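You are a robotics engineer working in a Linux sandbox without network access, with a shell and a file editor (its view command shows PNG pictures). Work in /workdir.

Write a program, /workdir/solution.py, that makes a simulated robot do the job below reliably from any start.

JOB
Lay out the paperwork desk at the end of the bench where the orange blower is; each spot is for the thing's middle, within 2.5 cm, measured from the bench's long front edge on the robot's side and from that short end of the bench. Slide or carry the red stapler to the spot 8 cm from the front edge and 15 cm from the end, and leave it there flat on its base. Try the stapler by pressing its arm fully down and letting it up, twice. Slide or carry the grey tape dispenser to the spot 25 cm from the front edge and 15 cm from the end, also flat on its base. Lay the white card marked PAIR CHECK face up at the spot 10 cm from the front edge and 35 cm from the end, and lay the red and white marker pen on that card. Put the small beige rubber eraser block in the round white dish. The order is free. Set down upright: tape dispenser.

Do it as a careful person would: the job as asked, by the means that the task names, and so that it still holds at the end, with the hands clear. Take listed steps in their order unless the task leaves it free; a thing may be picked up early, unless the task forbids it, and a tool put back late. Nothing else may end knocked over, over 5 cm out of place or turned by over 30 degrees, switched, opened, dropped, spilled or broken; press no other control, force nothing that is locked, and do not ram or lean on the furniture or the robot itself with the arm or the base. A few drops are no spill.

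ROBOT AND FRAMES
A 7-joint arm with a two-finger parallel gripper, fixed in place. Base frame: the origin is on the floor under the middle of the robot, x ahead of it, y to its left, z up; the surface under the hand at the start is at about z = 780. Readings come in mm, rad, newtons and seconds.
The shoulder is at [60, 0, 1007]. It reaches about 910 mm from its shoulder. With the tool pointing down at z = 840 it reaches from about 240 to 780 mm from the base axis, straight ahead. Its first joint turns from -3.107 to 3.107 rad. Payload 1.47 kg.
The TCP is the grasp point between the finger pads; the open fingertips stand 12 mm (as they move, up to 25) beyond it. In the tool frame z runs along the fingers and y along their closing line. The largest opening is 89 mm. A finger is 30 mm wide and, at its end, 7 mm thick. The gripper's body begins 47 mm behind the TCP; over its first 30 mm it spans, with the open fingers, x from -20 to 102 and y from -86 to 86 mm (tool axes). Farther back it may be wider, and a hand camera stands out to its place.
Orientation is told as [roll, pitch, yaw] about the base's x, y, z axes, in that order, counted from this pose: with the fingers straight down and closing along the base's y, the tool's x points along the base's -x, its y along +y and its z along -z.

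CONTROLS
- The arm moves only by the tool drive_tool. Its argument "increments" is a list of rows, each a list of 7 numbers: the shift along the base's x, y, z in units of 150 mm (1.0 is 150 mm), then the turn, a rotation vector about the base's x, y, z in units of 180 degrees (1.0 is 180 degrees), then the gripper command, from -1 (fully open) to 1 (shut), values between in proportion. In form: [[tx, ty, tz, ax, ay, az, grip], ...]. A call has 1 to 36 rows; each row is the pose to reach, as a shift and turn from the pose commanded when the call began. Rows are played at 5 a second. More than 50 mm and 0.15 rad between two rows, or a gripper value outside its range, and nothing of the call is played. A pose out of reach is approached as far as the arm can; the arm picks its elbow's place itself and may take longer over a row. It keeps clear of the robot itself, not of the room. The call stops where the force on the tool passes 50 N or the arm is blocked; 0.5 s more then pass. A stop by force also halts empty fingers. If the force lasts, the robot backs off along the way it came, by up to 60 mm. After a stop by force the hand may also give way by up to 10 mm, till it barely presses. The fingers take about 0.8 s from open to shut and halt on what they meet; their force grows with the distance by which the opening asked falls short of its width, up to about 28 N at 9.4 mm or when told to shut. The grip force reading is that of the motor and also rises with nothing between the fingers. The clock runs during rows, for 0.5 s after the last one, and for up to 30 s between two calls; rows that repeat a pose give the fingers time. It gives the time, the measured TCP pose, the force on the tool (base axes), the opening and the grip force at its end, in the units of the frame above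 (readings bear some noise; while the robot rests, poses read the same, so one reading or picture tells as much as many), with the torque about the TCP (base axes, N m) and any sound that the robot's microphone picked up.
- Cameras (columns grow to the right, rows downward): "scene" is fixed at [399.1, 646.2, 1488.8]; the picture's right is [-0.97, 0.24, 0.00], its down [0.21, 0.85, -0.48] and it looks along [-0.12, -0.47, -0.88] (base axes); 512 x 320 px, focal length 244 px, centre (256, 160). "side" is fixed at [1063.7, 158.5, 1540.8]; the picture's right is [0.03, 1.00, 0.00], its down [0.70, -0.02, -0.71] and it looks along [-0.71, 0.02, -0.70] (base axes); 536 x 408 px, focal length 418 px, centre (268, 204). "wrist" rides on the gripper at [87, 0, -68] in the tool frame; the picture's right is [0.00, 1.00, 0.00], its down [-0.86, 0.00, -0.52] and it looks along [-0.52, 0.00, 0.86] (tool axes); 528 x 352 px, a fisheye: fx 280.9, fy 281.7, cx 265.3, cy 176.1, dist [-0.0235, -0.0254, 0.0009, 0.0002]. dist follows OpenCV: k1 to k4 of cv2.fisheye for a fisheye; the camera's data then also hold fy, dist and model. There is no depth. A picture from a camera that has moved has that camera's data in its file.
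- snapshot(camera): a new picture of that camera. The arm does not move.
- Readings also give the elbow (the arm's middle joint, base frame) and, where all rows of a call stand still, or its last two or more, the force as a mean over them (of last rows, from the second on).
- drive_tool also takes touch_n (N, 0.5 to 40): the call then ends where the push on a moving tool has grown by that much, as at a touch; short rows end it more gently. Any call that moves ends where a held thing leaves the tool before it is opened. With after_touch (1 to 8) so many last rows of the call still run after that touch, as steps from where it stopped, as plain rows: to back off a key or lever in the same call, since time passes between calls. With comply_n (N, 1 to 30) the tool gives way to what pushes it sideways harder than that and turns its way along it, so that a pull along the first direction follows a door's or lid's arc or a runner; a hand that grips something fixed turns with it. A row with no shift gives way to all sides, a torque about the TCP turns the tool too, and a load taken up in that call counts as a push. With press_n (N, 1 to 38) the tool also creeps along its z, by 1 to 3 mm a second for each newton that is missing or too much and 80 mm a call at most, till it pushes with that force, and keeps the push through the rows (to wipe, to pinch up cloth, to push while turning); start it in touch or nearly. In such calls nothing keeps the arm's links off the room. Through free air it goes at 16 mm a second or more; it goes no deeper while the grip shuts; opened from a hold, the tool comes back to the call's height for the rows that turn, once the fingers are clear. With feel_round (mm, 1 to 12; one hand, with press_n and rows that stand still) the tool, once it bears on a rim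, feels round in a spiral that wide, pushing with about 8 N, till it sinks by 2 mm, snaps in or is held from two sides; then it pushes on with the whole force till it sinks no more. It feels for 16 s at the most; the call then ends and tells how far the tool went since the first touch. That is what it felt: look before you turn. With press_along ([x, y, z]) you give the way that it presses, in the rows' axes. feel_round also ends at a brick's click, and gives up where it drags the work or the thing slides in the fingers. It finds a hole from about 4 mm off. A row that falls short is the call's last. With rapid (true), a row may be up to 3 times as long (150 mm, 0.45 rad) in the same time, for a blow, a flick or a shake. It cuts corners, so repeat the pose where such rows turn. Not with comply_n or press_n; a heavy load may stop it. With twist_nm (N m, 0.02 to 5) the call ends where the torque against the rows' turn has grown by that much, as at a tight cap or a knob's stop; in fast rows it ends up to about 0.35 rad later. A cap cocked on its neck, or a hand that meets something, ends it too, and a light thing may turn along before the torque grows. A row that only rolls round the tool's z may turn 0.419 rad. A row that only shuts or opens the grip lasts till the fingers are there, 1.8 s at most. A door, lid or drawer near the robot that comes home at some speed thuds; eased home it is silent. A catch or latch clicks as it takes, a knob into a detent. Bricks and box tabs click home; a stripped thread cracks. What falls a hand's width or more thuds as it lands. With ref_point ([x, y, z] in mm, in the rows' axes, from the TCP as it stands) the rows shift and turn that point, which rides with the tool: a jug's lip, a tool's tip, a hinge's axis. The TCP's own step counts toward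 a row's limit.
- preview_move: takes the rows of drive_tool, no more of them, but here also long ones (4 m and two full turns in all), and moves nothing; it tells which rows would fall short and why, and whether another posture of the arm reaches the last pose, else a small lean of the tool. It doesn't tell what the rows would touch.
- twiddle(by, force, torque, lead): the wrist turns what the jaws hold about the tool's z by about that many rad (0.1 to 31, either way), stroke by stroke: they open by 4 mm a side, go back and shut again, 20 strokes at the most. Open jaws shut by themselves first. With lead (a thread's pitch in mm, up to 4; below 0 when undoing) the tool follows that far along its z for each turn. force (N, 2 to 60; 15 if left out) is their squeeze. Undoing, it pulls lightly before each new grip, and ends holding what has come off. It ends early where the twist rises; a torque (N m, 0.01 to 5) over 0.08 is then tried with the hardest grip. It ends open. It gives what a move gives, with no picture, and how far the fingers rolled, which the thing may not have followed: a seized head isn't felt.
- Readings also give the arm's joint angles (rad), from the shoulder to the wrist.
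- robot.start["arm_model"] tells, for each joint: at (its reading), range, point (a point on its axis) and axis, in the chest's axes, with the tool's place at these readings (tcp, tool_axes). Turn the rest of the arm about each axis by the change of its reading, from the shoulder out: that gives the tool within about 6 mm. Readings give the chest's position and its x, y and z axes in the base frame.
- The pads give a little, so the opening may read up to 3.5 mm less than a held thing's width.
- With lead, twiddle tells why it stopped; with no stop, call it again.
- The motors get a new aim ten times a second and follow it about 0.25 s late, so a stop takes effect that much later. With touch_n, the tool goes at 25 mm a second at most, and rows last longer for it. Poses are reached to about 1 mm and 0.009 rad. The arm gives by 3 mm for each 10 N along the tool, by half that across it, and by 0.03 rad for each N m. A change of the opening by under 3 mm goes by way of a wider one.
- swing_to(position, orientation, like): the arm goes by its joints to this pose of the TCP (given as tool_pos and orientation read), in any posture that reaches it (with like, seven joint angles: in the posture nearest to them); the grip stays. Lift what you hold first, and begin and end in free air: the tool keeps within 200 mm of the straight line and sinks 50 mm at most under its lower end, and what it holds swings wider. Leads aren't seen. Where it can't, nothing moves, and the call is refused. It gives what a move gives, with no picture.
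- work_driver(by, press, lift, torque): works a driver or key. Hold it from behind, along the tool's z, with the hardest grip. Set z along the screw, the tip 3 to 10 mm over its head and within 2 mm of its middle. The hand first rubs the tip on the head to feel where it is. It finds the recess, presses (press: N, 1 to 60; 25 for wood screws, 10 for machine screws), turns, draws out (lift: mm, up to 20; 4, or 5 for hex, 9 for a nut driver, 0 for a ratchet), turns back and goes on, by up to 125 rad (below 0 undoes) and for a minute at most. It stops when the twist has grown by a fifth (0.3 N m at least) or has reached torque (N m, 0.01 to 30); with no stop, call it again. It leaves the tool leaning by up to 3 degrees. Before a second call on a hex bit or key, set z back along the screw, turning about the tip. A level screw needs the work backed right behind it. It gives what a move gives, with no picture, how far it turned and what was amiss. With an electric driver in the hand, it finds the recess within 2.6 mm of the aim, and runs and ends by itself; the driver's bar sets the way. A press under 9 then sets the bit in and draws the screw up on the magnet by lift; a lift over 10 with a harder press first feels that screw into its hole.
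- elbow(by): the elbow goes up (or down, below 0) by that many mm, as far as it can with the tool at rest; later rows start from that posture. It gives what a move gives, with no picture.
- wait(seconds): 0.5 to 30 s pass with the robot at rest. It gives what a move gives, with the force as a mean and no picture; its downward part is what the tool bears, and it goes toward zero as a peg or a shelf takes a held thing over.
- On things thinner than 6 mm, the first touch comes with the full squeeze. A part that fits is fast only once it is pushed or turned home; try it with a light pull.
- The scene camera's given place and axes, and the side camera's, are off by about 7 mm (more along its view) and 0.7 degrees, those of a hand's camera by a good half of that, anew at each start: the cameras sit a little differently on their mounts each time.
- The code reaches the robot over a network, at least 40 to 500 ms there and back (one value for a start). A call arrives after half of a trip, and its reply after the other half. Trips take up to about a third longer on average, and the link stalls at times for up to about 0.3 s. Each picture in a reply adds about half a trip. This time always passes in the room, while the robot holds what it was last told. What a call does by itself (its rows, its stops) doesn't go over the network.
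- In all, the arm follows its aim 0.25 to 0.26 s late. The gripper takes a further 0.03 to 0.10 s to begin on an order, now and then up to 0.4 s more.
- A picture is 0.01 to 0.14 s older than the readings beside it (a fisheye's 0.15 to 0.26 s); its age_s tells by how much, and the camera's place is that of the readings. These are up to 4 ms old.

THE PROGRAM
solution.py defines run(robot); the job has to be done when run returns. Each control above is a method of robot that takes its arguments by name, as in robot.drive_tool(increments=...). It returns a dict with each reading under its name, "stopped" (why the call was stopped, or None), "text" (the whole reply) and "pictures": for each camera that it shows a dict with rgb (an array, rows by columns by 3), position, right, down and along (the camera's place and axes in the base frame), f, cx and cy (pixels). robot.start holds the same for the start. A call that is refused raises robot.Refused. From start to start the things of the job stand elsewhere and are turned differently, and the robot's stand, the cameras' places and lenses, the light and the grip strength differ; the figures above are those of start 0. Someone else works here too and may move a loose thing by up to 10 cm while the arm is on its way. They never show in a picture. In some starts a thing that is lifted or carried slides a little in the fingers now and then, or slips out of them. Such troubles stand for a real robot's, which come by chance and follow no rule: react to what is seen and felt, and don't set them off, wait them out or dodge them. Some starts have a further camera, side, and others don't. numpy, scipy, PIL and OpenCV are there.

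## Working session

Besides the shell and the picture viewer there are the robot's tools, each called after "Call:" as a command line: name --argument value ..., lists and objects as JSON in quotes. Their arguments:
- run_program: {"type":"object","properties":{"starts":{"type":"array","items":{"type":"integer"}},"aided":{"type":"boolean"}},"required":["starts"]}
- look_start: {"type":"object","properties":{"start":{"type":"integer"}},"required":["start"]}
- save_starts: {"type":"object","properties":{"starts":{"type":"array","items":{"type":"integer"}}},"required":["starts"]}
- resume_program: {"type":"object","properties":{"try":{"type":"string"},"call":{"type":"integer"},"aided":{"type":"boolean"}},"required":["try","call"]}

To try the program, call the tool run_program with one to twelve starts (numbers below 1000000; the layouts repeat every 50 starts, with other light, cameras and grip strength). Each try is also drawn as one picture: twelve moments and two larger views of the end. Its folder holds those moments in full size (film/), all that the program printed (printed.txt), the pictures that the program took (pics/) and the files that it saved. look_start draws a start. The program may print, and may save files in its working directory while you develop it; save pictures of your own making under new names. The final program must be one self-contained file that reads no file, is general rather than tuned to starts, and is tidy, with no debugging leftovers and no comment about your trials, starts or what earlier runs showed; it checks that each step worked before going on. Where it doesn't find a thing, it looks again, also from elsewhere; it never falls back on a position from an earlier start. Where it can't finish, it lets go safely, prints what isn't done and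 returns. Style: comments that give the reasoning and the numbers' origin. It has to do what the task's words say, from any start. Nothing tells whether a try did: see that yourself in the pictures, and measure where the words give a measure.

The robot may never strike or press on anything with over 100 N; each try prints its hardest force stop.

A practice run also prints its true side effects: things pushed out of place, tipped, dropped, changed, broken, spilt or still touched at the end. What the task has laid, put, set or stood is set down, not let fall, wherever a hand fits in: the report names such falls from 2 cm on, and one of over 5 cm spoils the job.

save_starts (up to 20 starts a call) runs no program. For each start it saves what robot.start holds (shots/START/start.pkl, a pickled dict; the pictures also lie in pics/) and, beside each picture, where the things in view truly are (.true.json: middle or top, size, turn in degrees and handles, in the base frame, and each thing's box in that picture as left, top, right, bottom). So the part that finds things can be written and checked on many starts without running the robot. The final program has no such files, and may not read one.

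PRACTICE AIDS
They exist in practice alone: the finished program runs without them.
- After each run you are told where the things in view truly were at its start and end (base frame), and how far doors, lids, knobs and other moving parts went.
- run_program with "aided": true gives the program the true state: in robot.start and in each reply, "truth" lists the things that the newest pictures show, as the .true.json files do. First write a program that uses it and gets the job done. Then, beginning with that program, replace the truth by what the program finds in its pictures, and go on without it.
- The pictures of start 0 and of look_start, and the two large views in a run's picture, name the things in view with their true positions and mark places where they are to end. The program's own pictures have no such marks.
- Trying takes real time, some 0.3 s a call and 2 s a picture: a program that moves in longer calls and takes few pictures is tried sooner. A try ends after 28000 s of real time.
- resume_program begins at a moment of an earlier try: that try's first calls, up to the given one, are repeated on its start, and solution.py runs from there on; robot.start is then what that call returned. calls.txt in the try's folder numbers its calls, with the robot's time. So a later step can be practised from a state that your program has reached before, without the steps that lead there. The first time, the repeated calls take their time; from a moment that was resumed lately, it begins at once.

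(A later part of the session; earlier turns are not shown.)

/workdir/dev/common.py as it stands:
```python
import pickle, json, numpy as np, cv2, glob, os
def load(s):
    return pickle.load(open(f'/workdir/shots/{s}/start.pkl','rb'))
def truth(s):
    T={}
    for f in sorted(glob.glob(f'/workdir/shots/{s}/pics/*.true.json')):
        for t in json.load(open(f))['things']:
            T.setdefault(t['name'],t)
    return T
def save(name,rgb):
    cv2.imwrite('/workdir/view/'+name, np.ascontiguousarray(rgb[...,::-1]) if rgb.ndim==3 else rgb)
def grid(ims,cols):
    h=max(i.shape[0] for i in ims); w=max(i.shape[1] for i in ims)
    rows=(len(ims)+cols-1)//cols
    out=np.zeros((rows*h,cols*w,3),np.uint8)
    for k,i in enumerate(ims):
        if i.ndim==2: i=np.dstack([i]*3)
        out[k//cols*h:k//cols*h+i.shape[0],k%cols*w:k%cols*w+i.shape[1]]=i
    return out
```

Call:
run_program --starts '[317,408,407,374]' --aided true

```text
start 317: the program ran to its end; ended at 387 s after 189 calls; force stops 0; side effects: none; picture: runs/033_start317/film.png
truly, at the start (base frame, mm): stapler middle [455.0, 115.0, 796.0], turned -45.0 degrees; bench end top [361.0, 375.0, 780.0], turned -45.0 degrees; stapler arm middle [456.0, 114.0, 821.0], turned to -0.0 degrees (shut 0.0, open 9.0); tape dispenser middle [750.0, 64.0, 816.0], turned -45.0 degrees; check card middle [611.0, 158.0, 781.0], turned -45.0 degrees; marker pen middle [484.0, 354.0, 789.0], turned 143.0 degrees; crepe eraser middle [481.0, 509.0, 788.0], turned -45.0 degrees; dip dish top [380.0, 554.0, 788.0], turned 23.0 degrees; dipping dish middle [380.0, 554.0, 803.0], turned 23.0 degrees; blower switch middle [516.0, 601.0, 836.0], turned to -12.0 degrees (shut -12.0, open 12.0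); heat dial middle [462.0, 653.0, 840.0], turned to -45.0 degrees (shut -45.0, open 45.0); parcel scale tare button middle [590.0, 349.0, 799.0], slid to -0.0 (shut 0.0, open 2.0); blower head middle [550.0, 691.0, 945.0], turned to -0.0 degrees (shut -30.0, open 25.0); parcel scale middle [612.0, 449.0, 789.0], turned -45.0 degrees; hot-air blower middle [527.0, 668.0, 872.0], turned -45.0 degrees; short end of the ankle strap middle [665.0, 270.0, 866.0]
truly, at the end (base frame, mm): stapler middle [234.0, 377.0, 796.0], turned -45.0 degrees; bench end top [361.0, 375.0, 780.0], turned -45.0 degrees; stapler arm middle [235.0, 376.0, 821.0], turned to -0.0 degrees (shut 0.0, open 9.0); tape dispenser middle [351.0, 490.0, 816.0], turned -45.0 degrees; check card middle [389.0, 252.0, 781.0], turned -50.0 degrees; marker pen middle [389.0, 253.0, 791.0], turned 129.0 degrees; crepe eraser middle [379.0, 585.0, 796.0], turned -45.0 degrees; dip dish top [380.0, 584.0, 788.0], turned 23.0 degrees; dipping dish middle [380.0, 584.0, 803.0], turned 23.0 degrees; heat dial middle [462.0, 653.0, 840.0], turned to -45.0 degrees (shut -45.0, open 45.0); blower switch middle [516.0, 601.0, 836.0], turned to -12.0 degrees (shut -12.0, open 12.0); blower head middle [550.0, 691.0, 945.0], turned to -0.0 degrees (shut -30.0, open 25.0); hot-air blower middle [527.0, 668.0, 872.0], turned -45.0 degrees; parcel scale middle [612.0, 449.0, 789.0], turned -45.0 degrees; parcel scale tare button middle [590.0, 349.0, 799.0], slid to -0.0 (shut 0.0, open 2.0); hot-air blower cord middle [721.0, 668.0, 790.0]
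truly, parts that move: stapler arm turns from 0 (shut) to 9 (open) degrees: -0 at the start, -0 to 9 on the way, -0 at the end; blower switch turns from -12 (shut) to 12 (open) degrees: -12 at the start, -12 to -12 on the way, -12 at the end; heat dial turns from -45 (shut) to 45 (open) degrees: -45 at the start, -45 to -45 on the way, -45 at the end; parcel scale tare button slides from 0 (shut) to 2 (open) mm: -0 at the start, -0 to -0 on the way, -0 at the end; blower head turns from -30 (shut) to 25 (open) degrees: -0 at the start, -0 to -0 on the way, -0 at the end; silver left shoe ankle chain turns from -70 (shut) to 70 (open) degrees: 0 at the start, 0 to 0 on the way, 0 at the end; silver right shoe ankle chain turns from -70 (shut) to 70 (open) degrees: 0 at the start, 0 to 0 on the way, 0 at the end; top drawer slides from 0 (shut) to 315 (open) mm: 0 at the start, 0 to 0 on the way, 0 at the end
erase erase tape stapl stapl card card card pen <the desk is laid out> | STOPs 0
off: [2, 6, 4] pen 1 eraser 1 dish 30
cpu 28 pictures 45

start 408: the program ran to its end; ended at 639 s after 262 calls; force stops 0; side effects: spare marker on the floor; tape dispenser was dropped, not set down; picture: runs/033_start408/film.png
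truly, at the start (base frame, mm): stapler middle [387.0, 108.0, 796.0], turned -45.0 degrees; bench end top [290.0, 304.0, 780.0], turned -45.0 degrees; stapler arm middle [388.0, 107.0, 821.0], turned to -0.0 degrees (shut 0.0, open 9.0); tape dispenser middle [571.0, -19.0, 816.0], turned -45.0 degrees; check card middle [488.0, 120.0, 781.0], turned -45.0 degrees; marker pen middle [380.0, 281.0, 789.0], turned 138.0 degrees; crepe eraser middle [366.0, 456.0, 788.0], turned 157.0 degrees; dip dish top [234.0, 527.0, 788.0], turned -137.0 degrees; parcel scale tare button middle [519.0, 279.0, 799.0], slid to -0.0 (shut 0.0, open 2.0); ankle strap middle [643.0, 202.0, 843.0]; parcel scale middle [541.0, 379.0, 789.0], turned -45.0 degrees; left party shoe middle [669.0, 266.0, 834.0], turned -41.0 degrees; silver right shoe ankle chain middle [686.0, 188.0, 827.0], turned to 0.0 degrees (shut -70.0, open 70.0); blower switch middle [445.0, 530.0, 836.0], turned to -12.0 degrees (shut -12.0, open 12.0); ankle strap middle [705.0, 135.0, 841.0]; blower head middle [479.0, 621.0, 945.0], turned to -0.0 degrees (shut -30.0, open 25.0)
truly, at the end (base frame, mm): stapler middle [164.0, 305.0, 796.0], turned -45.0 degrees; bench end top [290.0, 304.0, 780.0], turned -45.0 degrees; stapler arm middle [165.0, 304.0, 821.0], turned to -0.0 degrees (shut 0.0, open 9.0); tape dispenser middle [281.0, 426.0, 816.0], turned -15.0 degrees; check card middle [321.0, 179.0, 781.0], turned -47.0 degrees; marker pen middle [-278.0, 798.0, 10.0], turned -30.0 degrees; crepe eraser middle [228.0, 537.0, 796.0], turned 165.0 degrees; dip dish top [227.0, 537.0, 788.0], turned -134.0 degrees; dipping dish middle [227.0, 537.0, 803.0], turned -134.0 degrees; blower switch middle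 [445.0, 530.0, 836.0], turned to -12.0 degrees (shut -12.0, open 12.0); parcel scale tare button middle [516.0, 306.0, 799.0], slid to -0.0 (shut 0.0, open 2.0); heat dial middle [391.0, 582.0, 840.0], turned to -45.0 degrees (shut -45.0, open 45.0); blower head middle [479.0, 621.0, 945.0], turned to -0.0 degrees (shut -30.0, open 25.0); short end of the ankle strap middle [594.0, 199.0, 866.0]; parcel scale middle [561.0, 398.0, 789.0], turned -59.0 degrees; hot-air blower middle [456.0, 598.0, 872.0], turned -45.0 degrees
truly, parts that move: stapler arm turns from 0 (shut) to 9 (open) degrees: -0 at the start, -0 to 9 on the way, -0 at the end; parcel scale tare button slides from 0 (shut) to 2 (open) mm: -0 at the start, -0 to -0 on the way, -0 at the end; silver right shoe ankle chain turns from -70 (shut) to 70 (open) degrees: 0 at the start, 0 to 0 on the way, 0 at the end; blower switch turns from -12 (shut) to 12 (open) degrees: -12 at the start, -12 to -12 on the way, -12 at the end; blower head turns from -30 (shut) to 25 (open) degrees: -0 at the start, -0 to -0 on the way, -0 at the end; heat dial turns from -45 (shut) to 45 (open) degrees: -45 at the start, -45 to -45 on the way, -45 at the end; silver left shoe ankle chain turns from -70 (shut) to 70 (open) degrees: 0 at the start, 0 to 0 on the way, 0 at the end
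erase NF[8]eras <UNWIND [0.747, 0.192, 0.227, 2.323, 2.546, 0.225, -2.733]> <it found no way there; nothing moved> tape tape <the tape dispenser sags in the fingers> <the tape dispenser sags in the fingers> <the tape dispenser sags in the fingers> <the tape dispenser slipped out of the fingers> tape stapl stapl card card pen NF[31]pen NF[32]pen NF[33]pen NF[34]pen NF[35]pen NF[36]pen NF[37]pen <the marker pen is nowhere to be seen> NF[38]pen NF[39]pen NF[40]pen NF[41]pen NF[42]pen NF[43]pen NF[4 | STOPs 0
off: [2, 3, 4] pen 861 eraser 1 dish 12
cpu 78 pictures 80

start 407: the program ran to its end; ended at 447 s after 193 calls; force stops 0; side effects: none; picture: runs/033_start407/film.png
truly, at the start (base frame, mm): stapler middle [483.0, 59.0, 796.0], turned -45.0 degrees; bench end top [325.0, 410.0, 780.0], turned -45.0 degrees; stapler arm middle [484.0, 58.0, 821.0], turned to -0.0 degrees (shut 0.0, open 9.0); tape dispenser middle [656.0, 27.0, 816.0], turned -45.0 degrees; check card middle [469.0, 265.0, 781.0], turned -45.0 degrees; marker pen middle [445.0, 375.0, 789.0], turned -45.0 degrees; crepe eraser middle [347.0, 514.0, 788.0], turned 174.0 degrees; dip dish top [306.0, 643.0, 788.0], turned 3.0 degrees; dipping dish middle [306.0, 643.0, 803.0], turned 3.0 degrees
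truly, at the end (base frame, mm): stapler middle [197.0, 410.0, 796.0], turned -45.0 degrees; bench end top [325.0, 410.0, 780.0], turned -45.0 degrees; stapler arm middle [198.0, 409.0, 821.0], turned to -0.0 degrees (shut 0.0, open 9.0); tape dispenser middle [317.0, 532.0, 816.0], turned -35.0 degrees; check card middle [352.0, 286.0, 781.0], turned -43.0 degrees; marker pen middle [352.0, 284.0, 791.0], turned -43.0 degrees; crepe eraser middle [307.0, 641.0, 796.0], turned -120.0 degrees; dip dish top [306.0, 643.0, 788.0], turned 2.0 degrees; dipping dish middle [306.0, 643.0, 803.0], turned 2.0 degrees; heat dial middle [426.0, 688.0, 840.0], turned to -45.0 degrees (shut -45.0, open 45.0); blower switch middle [480.0, 636.0, 836.0], turned to -12.0 degrees (shut -12.0, open 12.0); blower head middle [514.0, 727.0, 945.0], turned to -0.0 degrees (shut -30.0, open 25.0); hot-air blower middle [491.0, 704.0, 872.0], turned -45.0 degrees; parcel scale middle [576.0, 485.0, 789.0], turned -45.0 degrees; parcel scale tare button middle [554.0, 385.0, 799.0], slid to -0.0 (shut 0.0, open 2.0); hot-air blower cord middle [686.0, 703.0, 790.0]
truly, parts that move: stapler arm turns from 0 (shut) to 9 (open) degrees: -0 at the start, -0 to 9 on the way, -0 at the end; heat dial turns from -45 (shut) to 45 (open) degrees: -45 at the start, -45 to -45 on the way, -45 at the end; blower switch turns from -12 (shut) to 12 (open) degrees: -12 at the start, -12 to -12 on the way, -12 at the end; parcel scale tare button slides from 0 (shut) to 2 (open) mm: -0 at the start, -0 to -0 on the way, -0 at the end; silver left shoe ankle chain turns from -70 (shut) to 70 (open) degrees: 0 at the start, 0 to 0 on the way, 0 at the end; silver right shoe ankle chain turns from -70 (shut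) to 70 (open) degrees: 0 at the start, 0 to 0 on the way, 0 at the end; blower head turns from -30 (shut) to 25 (open) degrees: -0 at the start, -0 to -0 on the way, -0 at the end; top drawer slides from 0 (shut) to 315 (open) mm: 0 at the start, 0 to 0 on the way, 0 at the end
erase NF[9]dish tape stapl <the stapler sags in the fingers> <the stapler sags in the fingers> stapl stapl card card pen stapl <the desk is laid out> | STOPs 0
off: [1, 2, 4] pen 2 eraser 2 dish 0
cpu 28 pictures 51

start 374: the program ran to its end; ended at 365 s after 173 calls; force stops 0; side effects: none; picture: runs/033_start374/film.png
truly, at the start (base frame, mm): stapler middle [646.0, 66.0, 796.0], turned -45.0 degrees; bench end top [325.0, 340.0, 780.0], turned -45.0 degrees; stapler arm middle [647.0, 65.0, 821.0], turned to -0.0 degrees (shut 0.0, open 9.0); tape dispenser middle [635.0, -31.0, 816.0], turned -45.0 degrees; check card middle [523.0, 156.0, 781.0], turned -45.0 degrees; marker pen middle [425.0, 278.0, 789.0], turned -43.0 degrees; crepe eraser middle [330.0, 284.0, 788.0], turned -38.0 degrees; dip dish top [281.0, 523.0, 788.0], turned 38.0 degrees; short end of the ankle strap middle [629.0, 235.0, 866.0]; parcel scale tare button middle [554.0, 314.0, 799.0], slid to -0.0 (shut 0.0, open 2.0); short end of the ankle strap middle [693.0, 173.0, 866.0]; ankle strap middle [678.0, 238.0, 843.0]; silver left shoe ankle chain middle [698.0, 248.0, 827.0], turned to 0.0 degrees (shut -70.0, open 70.0); left party shoe middle [705.0, 302.0, 834.0], turned -41.0 degrees; parcel scale middle [576.0, 414.0, 789.0], turned -45.0 degrees; silver right shoe ankle chain middle [721.0, 224.0, 827.0], turned to 0.0 degrees (shut -70.0, open 70.0)
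truly, at the end (base frame, mm): stapler middle [195.0, 341.0, 796.0], turned -45.0 degrees; bench end top [325.0, 340.0, 780.0], turned -45.0 degrees; stapler arm middle [196.0, 340.0, 821.0], turned to -0.0 degrees (shut 0.0, open 9.0); tape dispenser middle [315.0, 461.0, 816.0], turned -5.0 degrees; check card middle [351.0, 215.0, 781.0], turned -44.0 degrees; marker pen middle [350.0, 214.0, 791.0], turned -44.0 degrees; crepe eraser middle [272.0, 551.0, 796.0], turned -45.0 degrees; dip dish top [272.0, 552.0, 788.0], turned 38.0 degrees; dipping dish middle [272.0, 552.0, 803.0], turned 38.0 degrees; heat dial middle [426.0, 617.0, 840.0], turned to -45.0 degrees (shut -45.0, open 45.0); blower switch middle [480.0, 566.0, 836.0], turned to -12.0 degrees (shut -12.0, open 12.0); blower head middle [514.0, 656.0, 945.0], turned to -0.0 degrees (shut -30.0, open 25.0); hot-air blower middle [491.0, 633.0, 872.0], turned -45.0 degrees; parcel scale middle [576.0, 414.0, 789.0], turned -45.0 degrees; parcel scale tare button middle [554.0, 314.0, 799.0], slid to -0.0 (shut 0.0, open 2.0)
truly, parts that move: stapler arm turns from 0 (shut) to 9 (open) degrees: -0 at the start, -0 to 9 on the way, -0 at the end; parcel scale tare button slides from 0 (shut) to 2 (open) mm: -0 at the start, -0 to -0 on the way, -0 at the end; silver left shoe ankle chain turns from -70 (shut) to 70 (open) degrees: 0 at the start, 0 to 0 on the way, 0 at the end; silver right shoe ankle chain turns from -70 (shut) to 70 (open) degrees: 0 at the start, 0 to 0 on the way, 0 at the end; heat dial turns from -45 (shut) to 45 (open) degrees: -45 at the start, -45 to -45 on the way, -45 at the end; blower switch turns from -12 (shut) to 12 (open) degrees: -12 at the start, -12 to -12 on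 the way, -12 at the end; blower head turns from -30 (shut) to 25 (open) degrees: -0 at the start, -0 to -0 on the way, -0 at the end
erase tape stapl stapl card card card pen <the desk is laid out> | STOPs 0
off: [3, 3, 3] pen 1 eraser 1 dish 30
cpu 23 pictures 42
```

```bash
cd /workdir; head -n 190 runs/033_start408/dbg.txt | cut -c1-200
```

```text
      #1 t1 drive r3 uvNone h338.4 rpy[0, 0, 0] w88.9 F[-0.19, -0.02, -0.13] j3 -0.5   
      #2 t4 swing r0 uvNone h297.7 rpy[0, 30, -115] w88.9 F[-0.8, -0.4, 0.6] j3 0.6   
      #3 t6 drive r3 uvNone h297.9 rpy[0, 30, -115] w88.9 F[-0.02, 0.1, 0.03] j3 0.6   
      #5 t8 drive r10 uvNone h295.0 rpy[0, 30, -150] w88.9 F[0.64, -0.41, -0.14] j3 0.4   
      #7 t11 drive r10 uvNone h300.7 rpy[0, 30, 175] w88.9 F[-0.06, -0.39, -0.2] j3 0.1   
      #9 t13 drive r8 uv[676, 236] h267.7 rpy[0, 30, -170] w88.9 F[0.56, 0.02, 0.04] j3 0.2   
      #11 t17 drive r14 uv[413, 289] h281.8 rpy[0, 15, 135] w88.9 F[-0.23, 0.15, 0.13] j3 0.6   
      #13 t22 drive r21 uv[171, 318] h316.6 rpy[0, 30, -135] w88.9 F[-0.1, 0.26, 0.01] j3 0.6   
      #15 t26 drive r21 uv[194, 121] h267.6 rpy[0, 10, -45] w88.9 F[-0.11, -0.05, -0.14] j3 0.2   
    fit[6] eraser [188, 330] yaw157 s0.97 err [ 1.1 -0.6] 0 z8
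    fit[6] dish [44, 287] yaw0 s0.87 err [ 1.3 -0.5] 0 z23
    fit[6] stapler [448, 100] yaw-45 s1.00 err [0.1 0.3] -0 z16
    fit[6] tape dispenser [667, 140] yaw-46 s0.66 err [-0.9  0.2] -1 z36
    fit[6] card [511, 180] yaw135 s1.00 err [0.6 0.2] 0 z1
    fit[6] marker pen [322, 215] yaw137 s0.87 err [ 0.4 -1.8] -1 z9
about to put the eraser in the dish
   choose_shove ('eraser', 0)
      #17 t39 drive r19 uv[244, 189] h160.6 rpy[0, 48, -113] w88.9 F[0.06, -0.11, -0.09] j3 0.1   
    fit[7] eraser [188, 330] yaw157 s0.94 err [ 0.9 -1.6] 0 z8
      #19 t41 drive r3 uv[244, 189] h160.7 rpy[0, 48, -113] w66.2 F[0.12, -0.01, 0.09] j3 0.1   
      #20 t43 drive r4 uv[246, 188] h159.7 rpy[0, 48, -113] w66.2 F[0.08, -0.3, -0.23] j3 0.1   
      #21 t50 drive r33 uv[204, 294] h58.3 rpy[1, 48, -113] w66.2 F[-0.01, 0.47, -0.04] j3 0.2 {'touch_n': 2.5}  
      #22 t51 drive r3 uv[203, 294] h56.9 rpy[0, 48, -112] w66.2 F[-0.41, -0.28, 0.22] j3 0.2 {'touch_n': 2.5}  
    NOT FOUND[8] eraser
UNWIND [0.747, 0.192, 0.227, 2.323, 2.546, 0.225, -2.733]
      #24 t54 drive r9 uv[248, 188] h158.2 rpy[0, 48, -112] w66.2 F[-0.16, 0.23, 0.29] j3 0.1   
      #25 t55 drive r6 uv[247, 188] h291.5 rpy[0, 48, -112] w66.2 F[-0.22, -0.14, 0.47] j3 0.2   
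it found no way there; nothing moved
about to stand the tape dispenser on its spot
   arrange ([150, 250], -15, 'dish', [44, 287], 'home', [44, 287], 'gap', 11)
   choose_shove ('eraser', 0)
      #26 t59 drive r9 uv[246, 188] h159.5 rpy[-1, 48, -113] w66.2 F[-0.1, -0.06, -0.64] j3 0.1   
      #27 t60 drive r3 uv[246, 188] h159.5 rpy[-1, 48, -113] w88.9 F[0.07, -0.14, -0.01] j3 0.1   
    fit[9] eraser [162, 265] yaw160 s0.94 err [ 1.2 -0.7] 1 z8
      #29 t68 drive r33 uv[161, 265] h172.1 rpy[0, 0, 160] w88.9 F[0.05, -0.07, 0.17] j3 1.7   
    fit[10] eraser [161, 264] yaw159 s0.95 err [ 0.2 -0.8] 0 z8
      #31 t70 drive r3 uv[161, 265] h172.1 rpy[0, 0, 160] w55.9 F[0.11, -0.03, 0.07] j3 1.7   
      #32 t71 drive r4 uv[161, 264] h171.2 rpy[0, 0, 159] w55.9 F[0.33, 0.01, -0.29] j3 1.7   
      #33 t77 drive r26 uv[161, 264] h55.0 rpy[0, 0, 159] w55.9 F[-0.06, -0.31, -0.22] j3 1.9 {'touch_n': 2.5}  
    fit[11] eraser [162, 264] yaw160 s0.95 err [ 0.8 -1.2] 1 z8
   approach ('eraser', 'x=0 tips=3 width=40 opening=56 cost=0 turn=-360 tilt=0 y=0 firm=1', 'clear', 28.4)
      #35 t80 drive r12 uv[162, 264] h27.6 rpy[0, 0, 159] w55.9 F[0.42, 0.04, 0.24] j3 2.0 {'touch_n': 2.5}  
      #36 t82 drive r3 uv[162, 265] h27.7 rpy[0, 0, 159] w40.0 F[-0.05, -0.3, 1.54] j3 2.0   
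   free_place ('eraser', [135, 163])
      #37 t85 drive r11 uv[134, 162] h39.6 rpy[0, 0, 159] w40.0 F[-0.17, 0.06, -0.33] j3 1.7   
      #38 t86 drive r3 uv[135, 163] h39.6 rpy[0, 0, 159] w40.0 F[-0.1, 0.0, -0.18] j3 1.7   
      #39 t88 drive r14 uv[135, 163] h27.7 rpy[0, 0, 159] w40.0 F[0.1, 0.6, 0.0] j3 1.7 {'touch_n': 2} TOUCH 
      #40 t90 drive r3 uv[135, 163] h27.7 rpy[0, 0, 159] w48.2 F[-0.03, -0.11, 0.3] j3 1.7   
      #41 t92 drive r8 uv[137, 164] h161.0 rpy[0, 0, 159] w48.2 F[0.05, -0.07, 0.36] j3 1.2   
      #42 t94 drive r3 uv[137, 164] h160.9 rpy[0, 0, 159] w88.8 F[0.04, 0.22, 0.0] j3 1.2   
    fit[12] eraser [134, 163] yaw159 s0.92 err [0.4 0.2] 0 z8
about to stand the tape dispenser on its spot
   arrange ([150, 250], -15, 'dish', [44, 287], 'home', [44, 287], 'gap', 11)
   choose_shove ('tape dispenser', 0)
      #44 t100 drive r25 uv[664, 140] h157.5 rpy[0, 0, 135] w88.8 F[0.12, -0.3, 0.06] j3 0.6   
    fit[13] tape dispenser [669, 140] yaw-45 s0.77 err [ 0.9 -0.8] 0 z36
      #46 t102 drive r3 uv[664, 140] h157.4 rpy[0, 0, 134] w71.9 F[0.02, -0.14, 0.08] j3 0.6   
      #47 t104 drive r4 uv[669, 140] h160.4 rpy[0, 0, 135] w71.9 F[0.1, -0.01, 0.2] j3 0.6   
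      #48 t107 drive r13 uv[670, 140] h109.7 rpy[0, 0, 135] w71.9 F[0.26, 0.08, 0.25] j3 0.7 {'touch_n': 2.5}  
    fit[14] tape dispenser [669, 140] yaw-45 s0.70 err [ 1.3 -1.3] 0 z36
   approach ('tape dispenser', 'x=0 tips=12 width=58 opening=72 cost=0 turn=-540 tilt=0 y=0 firm=1', 'clear', 58.5)
      #50 t113 drive r28 uv[669, 140] h34.6 rpy[0, 0, 135] w71.9 F[-0.11, -0.15, -0.13] j3 0.6 {'touch_n': 2.5}  
      #51 t115 drive r3 uv[670, 140] h34.8 rpy[0, 0, 135] w58.0 F[-1.54, 0.39, 0.66] j3 0.6   
      #52 t118 drive r12 uv[564, 184] h64.6 rpy[0, 0, 135] w18.6 F[0.99, -1.39, 1.21] j3 0.7   
the tape dispenser sags in the fingers
      #53 t122 drive r15 uv[404, 195] h75.3 rpy[0, 0, 135] w18.6 F[-0.06, 0.24, -6.16] j3 0.9   
      #54 t125 drive r14 uv[267, 224] h75.8 rpy[0, 0, 135] w18.6 F[-0.01, -0.3, -6.01] j3 1.0   
      #55 t129 drive r16 uv[170, 256] h63.6 rpy[-1, 1, 164] w18.6 F[3.91, -1.9, 4.23] j3 1.1   
the tape dispenser sags in the fingers
      #56 t130 drive r4 uv[149, 247] h65.3 rpy[1, 0, 165] w18.6 F[-0.18, -0.62, -4.23] j3 1.1   
the tape dispenser sags in the fingers
      #57 t131 drive r3 uv[149, 250] h69.4 rpy[0, -1, 165] w18.6 F[0.45, 0.14, -5.93] j3 1.1   
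      #58 t133 drive r29 uv[149, 251] h63.9 rpy[0, 0, 165] w18.6 F[-1.0, -0.3, -4.7] j3 1.1 {'touch_n': 8.1} TOUCH 
the tape dispenser slipped out of the fingers
      #59 t135 drive r6 uv[149, 250] h160.9 rpy[0, 0, 165] w18.6 F[-0.21, -0.54, -5.63] j3 1.3   
      #60 t137 drive r3 uv[149, 250] h161.2 rpy[0, 0, 165] w88.6 F[0.24, 0.0, -0.4] j3 1.3   thud
    fit[15] tape dispenser [179, 268] yaw-17 s0.81 err [ 1.4 -0.3] -0 z36
about to stand the tape dispenser on its spot
   arrange ([150, 250], -15, 'dish', [44, 287], 'home', [44, 287], 'gap', 11)
   choose_shove ('tape dispenser', 0)
      #62 t140 drive r5 uv[178, 267] h170.5 rpy[0, 0, 162] w88.6 F[0.13, -0.28, 0.29] j3 1.3   
    fit[16] tape dispenser [179, 268] yaw-17 s0.87 err [ 1.7 -0.6] -0 z36
      #64 t142 drive r3 uv[178, 267] h170.5 rpy[0, 0, 162] w72.9 F[-0.11, -0.09, -0.11] j3 1.3   
      #65 t143 drive r4 uv[179, 268] h170.7 rpy[0, 0, 162] w72.9 F[-0.11, -0.04, -0.08] j3 1.3   
      #66 t147 drive r15 uv[179, 269] h108.5 rpy[0, 0, 162] w72.9 F[0.12, -0.14, 0.08] j3 1.1 {'touch_n': 2.5}  
    fit[17] tape dispenser [180, 268] yaw-17 s0.78 err [ 2.5 -0.6] -0 z36
   approach ('tape dispenser', 'x=0 tips=12 width=58 opening=72 cost=0 turn=-540 tilt=0 y=0 firm=1', 'clear', 28.2)
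      #68 t153 drive r27 uv[180, 267] h34.4 rpy[0, 0, 162] w72.9 F[0.21, -0.44, 0.23] j3 1.0 {'touch_n': 2.5}  
      #69 t155 drive r3 uv[180, 268] h34.7 rpy[0, 0, 163] w58.2 F[-0.01, -0.02, 0.57] j3 1.0   
      #70 t157 drive r6 uv[150, 250] h45.9 rpy[0, 0, 165] w58.2 F[-0.34, 0.29, -6.07] j3 1.0   
      #71 t158 drive r3 uv[150, 250] h46.0 rpy[0, 0, 165] w58.2 F[-0.15, -0.16, -6.24] j3 1.0   
      #72 t161 drive r14 uv[150, 249] h34.8 rpy[0, 0, 165] w58.2 F[1.1, 0.6, -6.5] j3 1.0 {'touch_n': 8.1} TOUCH 
      #73 t162 drive r3 uv[150, 249] h34.7 rpy[0, 0, 165] w65.5 F[-0.1, -0.14, -0.78] j3 1.0   
      #74 t164 drive r8 uv[150, 249] h161.9 rpy[0, 0, 165] w65.5 F[-0.26, -0.42, 0.13] j3 1.3   
      #75 t166 drive r3 uv[150, 249] h161.9 rpy[0, 0, 165] w88.7 F[0.03, -0.13, 0.01] j3 1.3   
    fit[18] tape dispenser [150, 249] yaw-15 s0.85 err [ 1.4 -1.4] -0 z36
about to stand the stapler on its spot
   arrange ([150, 80], -45, 'dish', [44, 287], 'home', [44, 287], 'gap', 146)
   choose_shove ('stapler', 0)
      #77 t171 drive r17 uv[448, 100] h158.7 rpy[0, 0, 134] w88.7 F[0.18, -0.57, -0.27] j3 0.6   
    fit[19] stapler [448, 99] yaw-45 s0.99 err [-0.2  0.2] -0 z16
    fit[19] card [493, 183] yaw135 s1.00 err [-0.1 -0.1] -0 z1
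      #79 t173 drive r3 uv[448, 100] h158.7 rpy[0, 0, 134] w49.5 F[0.2, 0.06, 0.06] j3 0.6   
      #80 t174 drive r4 uv[447, 99] h160.2 rpy[0, 0, 135] w49.5 F[-0.08, -0.1, -0.05] j3 0.6   
      #81 t178 drive r15 uv[448, 100] h97.0 rpy[0, 0, 135] w49.5 F[0.32, -0.13, -0.07] j3 0.7 {'touch_n': 2.5}  
    fit[20] stapler [448, 99] yaw-45 s1.00 err [-0.6 -0.2] -0 z16
   approach ('stapler', 'x=0 tips=5 width=36 opening=50 cost=0 turn=-540 tilt=0 y=0 firm=1', 'clear', 45.6)
      #83 t184 drive r25 uv[447, 99] h30.8 rpy[0, 0, 135] w49.5 F[-0.28, 0.17, -0.24] j3 0.8 {'touch_n': 2.5}  
      #84 t185 drive r3 uv[447, 98] h30.1 rpy[0, 0, 135] w36.4 F[-0.24, -0.09, 0.09] j3 0.8   
      #85 t188 drive r11 uv[343, 80] h41.8 rpy[0, 0, 135] w36.4 F[-0.22, 0.14, -2.17] j3 0.8   
      #86 t192 drive r18 uv[172, 79] h43.2 rpy[0, 0, 135] w36.4 F[-0.19, -0.15, -2.07] j3 1.1   
      #87 t194 drive r4 uv[151, 79] h41.2 rpy[0, 0, 135] w36.4 F[-0.21, -0.09, -2.5] j3 1.2   
      #88 t195 drive r3 uv[150, 80] h41.4 rpy[0, 1, 135] w36.4 F[0.2, -0.28, -2.43] j3 1.2   
      #89 t197 drive r13 uv[150, 81] h30.5 rpy[0, 0, 135] w36.4 F[0.4, -0.6, -2.6] j3 1.2 {'touch_n': 4.1} TOUCH 
      #90 t199 drive r3 uv[151, 81] h30.6 rpy[0, 0, 135] w43.8 F[-0.14, -0.11, -0.42] j3 1.2   
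      #91 t201 drive r8 uv[149, 81] h158.4 rpy[0, 0, 135] w43.8 F[0.11, -0.23, 0.88] j3 0.8   
      #92 t202 drive r3 uv[149, 81] h158.4 rpy[0, 0, 135] w88.9 F[-0.19, -0.03, 0.02] j3 0.8   
    fit[21] stapler [150, 80] yaw-45 s1.00 err [ 0.3 -0.5] -0 z16
about to press the stapler twice
      #94 t208 drive r23 uv[109, 80] h161.3 rpy[0, 0, -136] w88.9 F[0.12, -0.3, -0.4] j3 0.6   
    fit[22] stapler [151, 80] yaw-46 s1.00 err [ 1.3 -1.3] -1 z16
      #96 t210 drive r3 uv[109, 80] h161.3 rpy[0, 0, -136] w0.0 F[-0.3, 0.01, -0.01] j3 0.6   
      #97 t212 drive r4 uv[111, 81] h160.4 rpy[0, 0, -136] w0.0 F[-0.04, 0.07, 0.08] j3 0.6   
      #98 t215 drive r15 uv[111, 81] h95.5 rpy[0, 0, -136] w0.0 F[-0.03, 0.11, -0.06] j3 0.7 {'touch_n': 2.5}  
      #99 t217 drive r3 uv[110, 80] h98.0 rpy[0, 0, -136] w0.0 F[0.23, 0.19, 0.28] j3 0.7 {'touch_n': 2.5}  
    fit[23] stapler [151, 80] yaw-46 s0.98 err [ 0.7 -1.2] -1 z16
   approach ('stapler', 'x=-41 tips=57 width=0 opening=0 cost=0 turn=-450 tilt=0 y=0 firm=1', 'clear', 41.0)
      #101 t219 drive r6 uv[111, 81] h85.9 rpy[0, 0, -136] w0.0 F[0.04, 0.22, -0.05] j3 0.7   
      #102 t221 drive r11 uv[108, 82] h70.5 rpy[0, 0, -136] w0.0 F[-1.43, 2.55, 4.36] j3 0.7   
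      #103 t222 drive r3 uv[108, 82] h68.8 rpy[0, 0, -136] w0.0 F[-2.61, 1.07, 4.73] j3 0.8   
      #104 t224 drive r3 uv[108, 82] h68.4 rpy[0, 0, -136] w0.0 F[-1.54, 2.3, 5.23] j3 0.8   thud
      #105 t225 drive r3 uv[108, 82] h67.5 rpy[0, 0, -136] w0.0 F[-2.98, -0.34, 8.23] j3 0.8   
      #106 t226 drive r3 uv[108, 82] h67.5 rpy[0, 0, -136] w0.0 F[-4.24, -0.04, 10.89] j3 0.8   
      #107 t227 drive r3 uv[108, 82] h67.4 rpy[0, 0, -136] w0.0 F[-3.85, -3.23, 14.39] j3 0.8   
      #108 t230 drive r9 uv[113, 80] h84.6 rpy[0, 0, -136] w0.0 F[0.17, -0.08, -0.41] j3 0.7   
      #109 t231 drive r3 uv[110, 81] h84.5 rpy[0, 0, -136] w0.0 F[0.41, -0.3, -0.37] j3 0.7   
      #110 t233 drive r10 uv[109, 83] h71.9 rpy[0, 0, -136] w0.0 F[-2.49, 1.72, 4.3] j3 0.7   
      #111 t234 drive r3 uv[109, 82] h70.9 rpy[0, 0, -136] w0.0 F[-2.03, 2.37, 4.75] j3 0.7   
      #112 t236 drive r3 uv[109, 82] h69.5 rpy[0, 0, -136] w0.0 F[-2.42, 3.33, 4.83] j3 0.7   
      #113 t237 drive r3 uv[109, 82] h68.0 rpy[0, 0, -136] w0.0 F[-3.43, 2.79, 5.1] j3 0.7   thud
      #114 t238 drive r3 uv[109, 82] h67.9 rpy[0, 0, -136] w0.0 F[-1.94, 2.86, 5.81] j3 0.7   
      #115 t239 drive r3 uv[109, 82] h67.8 rpy[0, 0, -136] w0.0 F[-3.06, 0.45, 10.68] j3 0.7   
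      #116 t241 drive r9 uv[111, 80] h86.8 rpy[0, 0, -136] w0.0 F[-0.12, -0.14, 0.04] j3 0.7   
      #117 t243 drive r5 uv[112, 80] h161.1 rpy[0, 0, -136] w0.0 F[-0.42, -0.37, 0.48] j3 0.6   
      #118 t245 drive r3 uv[112, 80] h161.1 rpy[0, 0, -136] w88.9 F[0.2, -0.19, -0.08] j3 0.6   
    fit[24] stapler [152, 81] yaw-46 s1.00 err [ 1.1 -0.8] -1 z16
about to lay the card on its spot
      #120 t250 drive r19 uv[493, 182] h161.0 rpy[0, 0, -120] w88.9 F[0.34, -0.13, -0.06] j3 0.0   
    fit[25] card [493, 183] yaw135 s0.99 err [ 0.3 -0.4] -0 z1
      #122 t252 drive r3 uv[493, 182] h161.0 rpy[0, 0, -120] w0.0 F[-0.07, -0.03, -0.15] j3 0.0   
      #123 t254 drive r4 uv[493, 183] h160.0 rpy[0, 0, -120] w0.0 F[0.28, 0.03, -0.21] j3 0.0   
      #124 t259 drive r26 uv[492, 183] h40.8 rpy[0, 0, -120] w0.0 F[-0.17, 0.22, 0.03] j3 0.0 {'touch_n': 2.5}  
      #125 t260 drive r3 uv[494, 183] h41.8 rpy[0, 0, -120] w0.0 F[-0.33, 0.16, -0.01] j3 0.0 {'touch_n': 2.5}  
    fit[26] card [494, 183] yaw135 s1.00 err [ 0.7 -0.5] -0 z1
   approach ('card', 'x=0 tips=2 width=0 opening=0 cost=0 turn=-255 tilt=0 y=0 firm=1', 'clear', 32.7)
      #127 t263 drive r12 uv[494, 183] h26.9 rpy[0, 0, -120] w0.0 F[-0.4, -0.1, 1.0] j3 0.0 {'touch_n': 3} TOUCH 
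      #128 t265 drive r4 uv[494, 183] h26.6 rpy[0, 0, -120] w0.0 F[-1.11, -1.53, 6.12] j3 0.0 {'press_n': 7}  
      #129 t270 drive r24 uv[410, 121] h26.4 rpy[0, 0, -121] w0.0 F[0.47, -0.7, 7.99] j3 0.1 {'press_n': 7, 'touch_n': 20}  
      #130 t272 drive r8 uv[409, 120] h157.0 rpy[0, 0, -121] w0.0 F[-0.1, -0.07, 0.16] j3 0.1   
      #131 t274 drive r3 uv[409, 120] h157.0 rpy[0, 0, -121] w88.6 F[-0.11, 0.03, -0.18] j3 0.1   
    fit[27] card [425, 135] yaw134 s1.00 err [ 1.3 -0.7] 0 z1
about to lay the card on its spot
      #133 t276 drive r4 uv[424, 135] h159.8 rpy[0, 0, -121] w88.6 F[0.22, 0.31, 0.0] j3 0.1   
    fit[28] card [425, 135] yaw134 s0.99 err [ 1.3 -0.6] 0 z1
      #135 t279 drive r3 uv[424, 135] h159.7 rpy[0, 0, -121] w0.0 F[-0.27, 0.03, -0.12] j3 0.1   
      #136 t280 drive r4 uv[425, 136] h160.6 rpy[0, 0, -121] w0.0 F[-0.02, 0.38, -0.14] j3 0.1   
      #137 t286 drive r26 uv[426, 135] h41.8 rpy[0, 0, -121] w0.0 F[0.09, 0.11, -0.02] j3 0.1 {'touch_n': 2.5}  
    fit[29] card [426, 135] yaw134 s0.99 err [ 1.7 -1. ] -0 z1
   approach ('card', 'x=0 tips=2 width=0 opening=0 cost=0 turn=-255 tilt=0 y=0 firm=1', 'clear', 55.8)
      #139 t289 drive r12 uv[424, 135] h26.7 rpy[0, 0, -121] w0.0 F[0.3, 0.4, 1.2] j3 0.1 {'touch_n': 3} TOUCH 
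      #140 t290 drive r4 uv[425, 136] h26.4 rpy[0, 0, -121] w0.0 F[-2.18, -1.02, 6.95] j3 0.1 {'press_n': 7}  
      #141 t296 drive r24 uv[337, 94] h26.6 rpy[0, 0, -121] w0.0 F[1.22, -1.37, 7.49] j3 0.2 {'press_n': 7, 'touch_n': 20}  
      #142 t298 drive r8 uv[336, 93] h157.0 rpy[0, 0, -121] w0.0 F[-0.43, -0.22, 0.18] j3 0.2   
      #143 t300 drive r3 uv[336, 93] h157.0 rpy[0, 0, -121] w89.0 F[-0.15, -0.09, -0.27] j3 0.2   
    fit[30] card [352, 103] yaw133 s1.00 err [ 0.9 -0.2] 0 z1
about to lay the pen on the card
   choose_shove ('marker pen', 0)
      #145 t305 drive r21 uv[323, 216] h160.1 rpy[0, 0, -43] w89.0 F[-0.05, 0.05, 0.16] j3 0.0   
    NOT FOUND[31] marker pen
      #147 t310 drive r21 uv[347, 182] h197.7 rpy[0, 30, -98] w89.0 F[-0.03, -0.04, -0.23] j3 -0.1   
    NOT FOUND[32] marker pen
      #149 t317 drive r23 uv[288, 191] h198.3 rpy[0, 30, 171] w89.0 F[0.05, -0.17, -0.09] j3 0.9   
    NOT FOUND[33] marker pen
      #151 t322 drive r19 uv[677, 237] h267.2 rpy[0, 30, -170] w89.0 F[0.16, 0.03, 0.14] j3 0.2   
    NOT FOUND[34] marker pen
      #153 t329 drive r25 uv[413, 290] h283.2 rpy[0, 15, 135] w89.0 F[0.12, -0.1, 0.09] j3 0.5   
    NOT FOUND[35] marker pen
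      #155 t336 drive r23 uv[169, 319] h317.8 rpy[0, 30, -135] w89.0 F[-0.11, -0.1, 0.14] j3 0.6   
    fit[36] dish [32, 290] yaw0 s0.96 err [1.5 0.1] 0 z23
    NOT FOUND[36] marker pen
```

View /workdir/runs/033_start408/film.png

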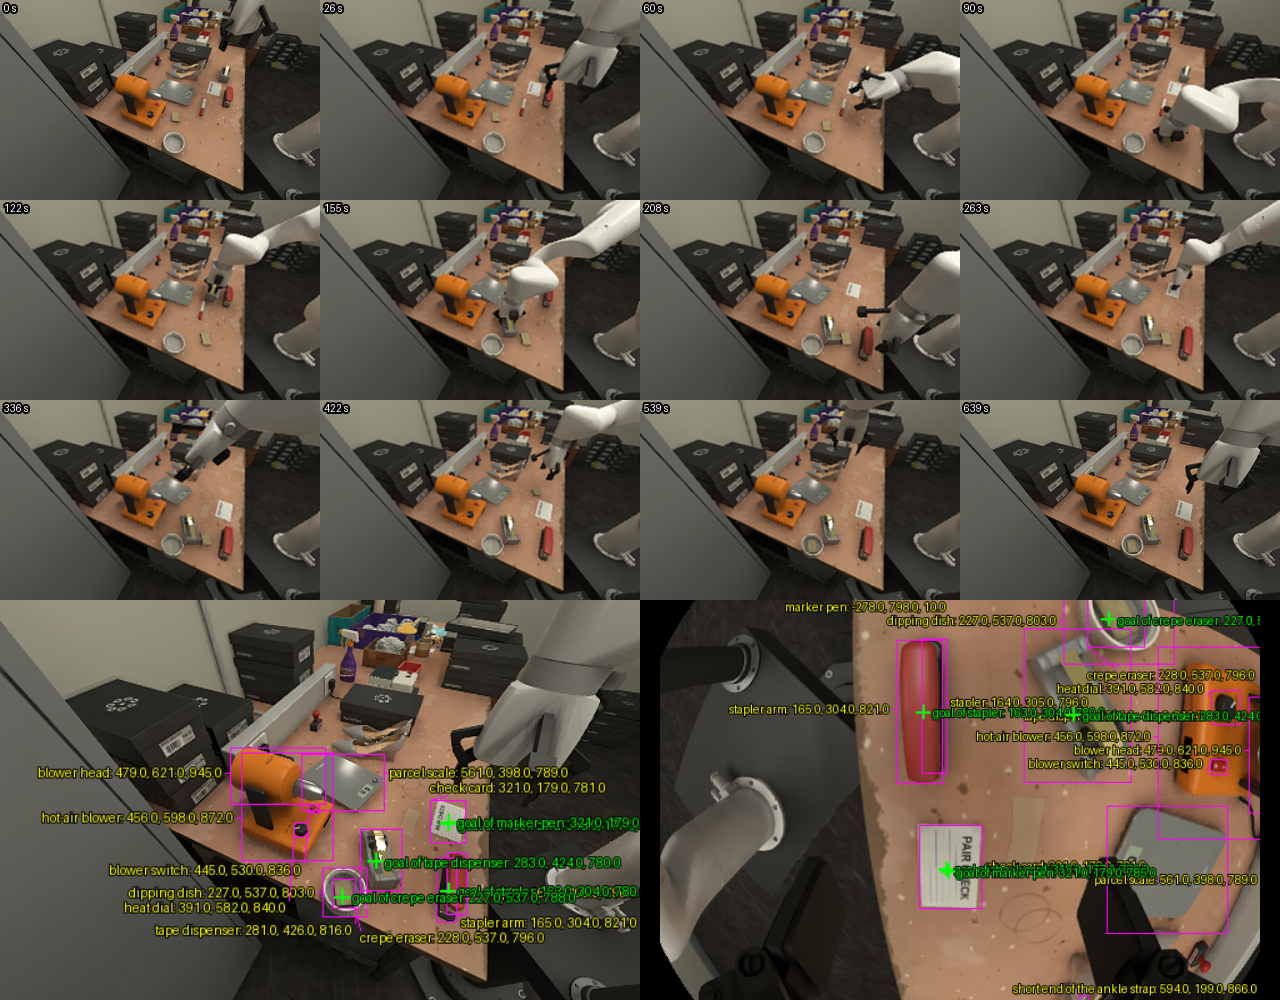

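```bash
cd /workdir; ls runs/033_start408/film; cd dev; cat pic.py; python pic.py 033_start408 7 8 9 12 13 14 15 19; cd ..; python - <<'E'
import cv2,glob,numpy as np
fs=sorted(glob.glob('runs/033_start408/film/*.png'))
ims=[cv2.resize(cv2.imread(f)[40:300,130:450],None,fx=2,fy=2) for f in fs[2:6]]
cv2.imwrite('view/b.png',np.vstack([np.hstack(ims[:2]),np.hstack(ims[2:])]))
E
```

```text
00_0s.png
01_26s.png
02_60s.png
03_90s.png
04_122s.png
05_155s.png
06_208s.png
07_263s.png
08_336s.png
09_422s.png
10_539s.png
11_639s.png
import sys,pickle,glob
from common import *
from v5 import *
def runlog(name): return pickle.load(open(glob.glob(f'/workdir/runs/{name}')[0]+'/log.pkl','rb'))
def draw(o,things=None):
    p=Picture(o['pic'],o['at']['gripper_width'],o['mount']); r=o['pic']['rgb'].copy()
    return r,p
if __name__=='__main__':
    ims=[]
    for a in sys.argv[1:]:
        if '_' in a: L=runlog(a)['log']; continue
        r,p=draw(L[int(a)]); cv2.putText(r,a,(5,20),0,.6,(255,255,0)); ims.append(r)
    save('a.png',grid(ims,min(3,len(ims))))
```

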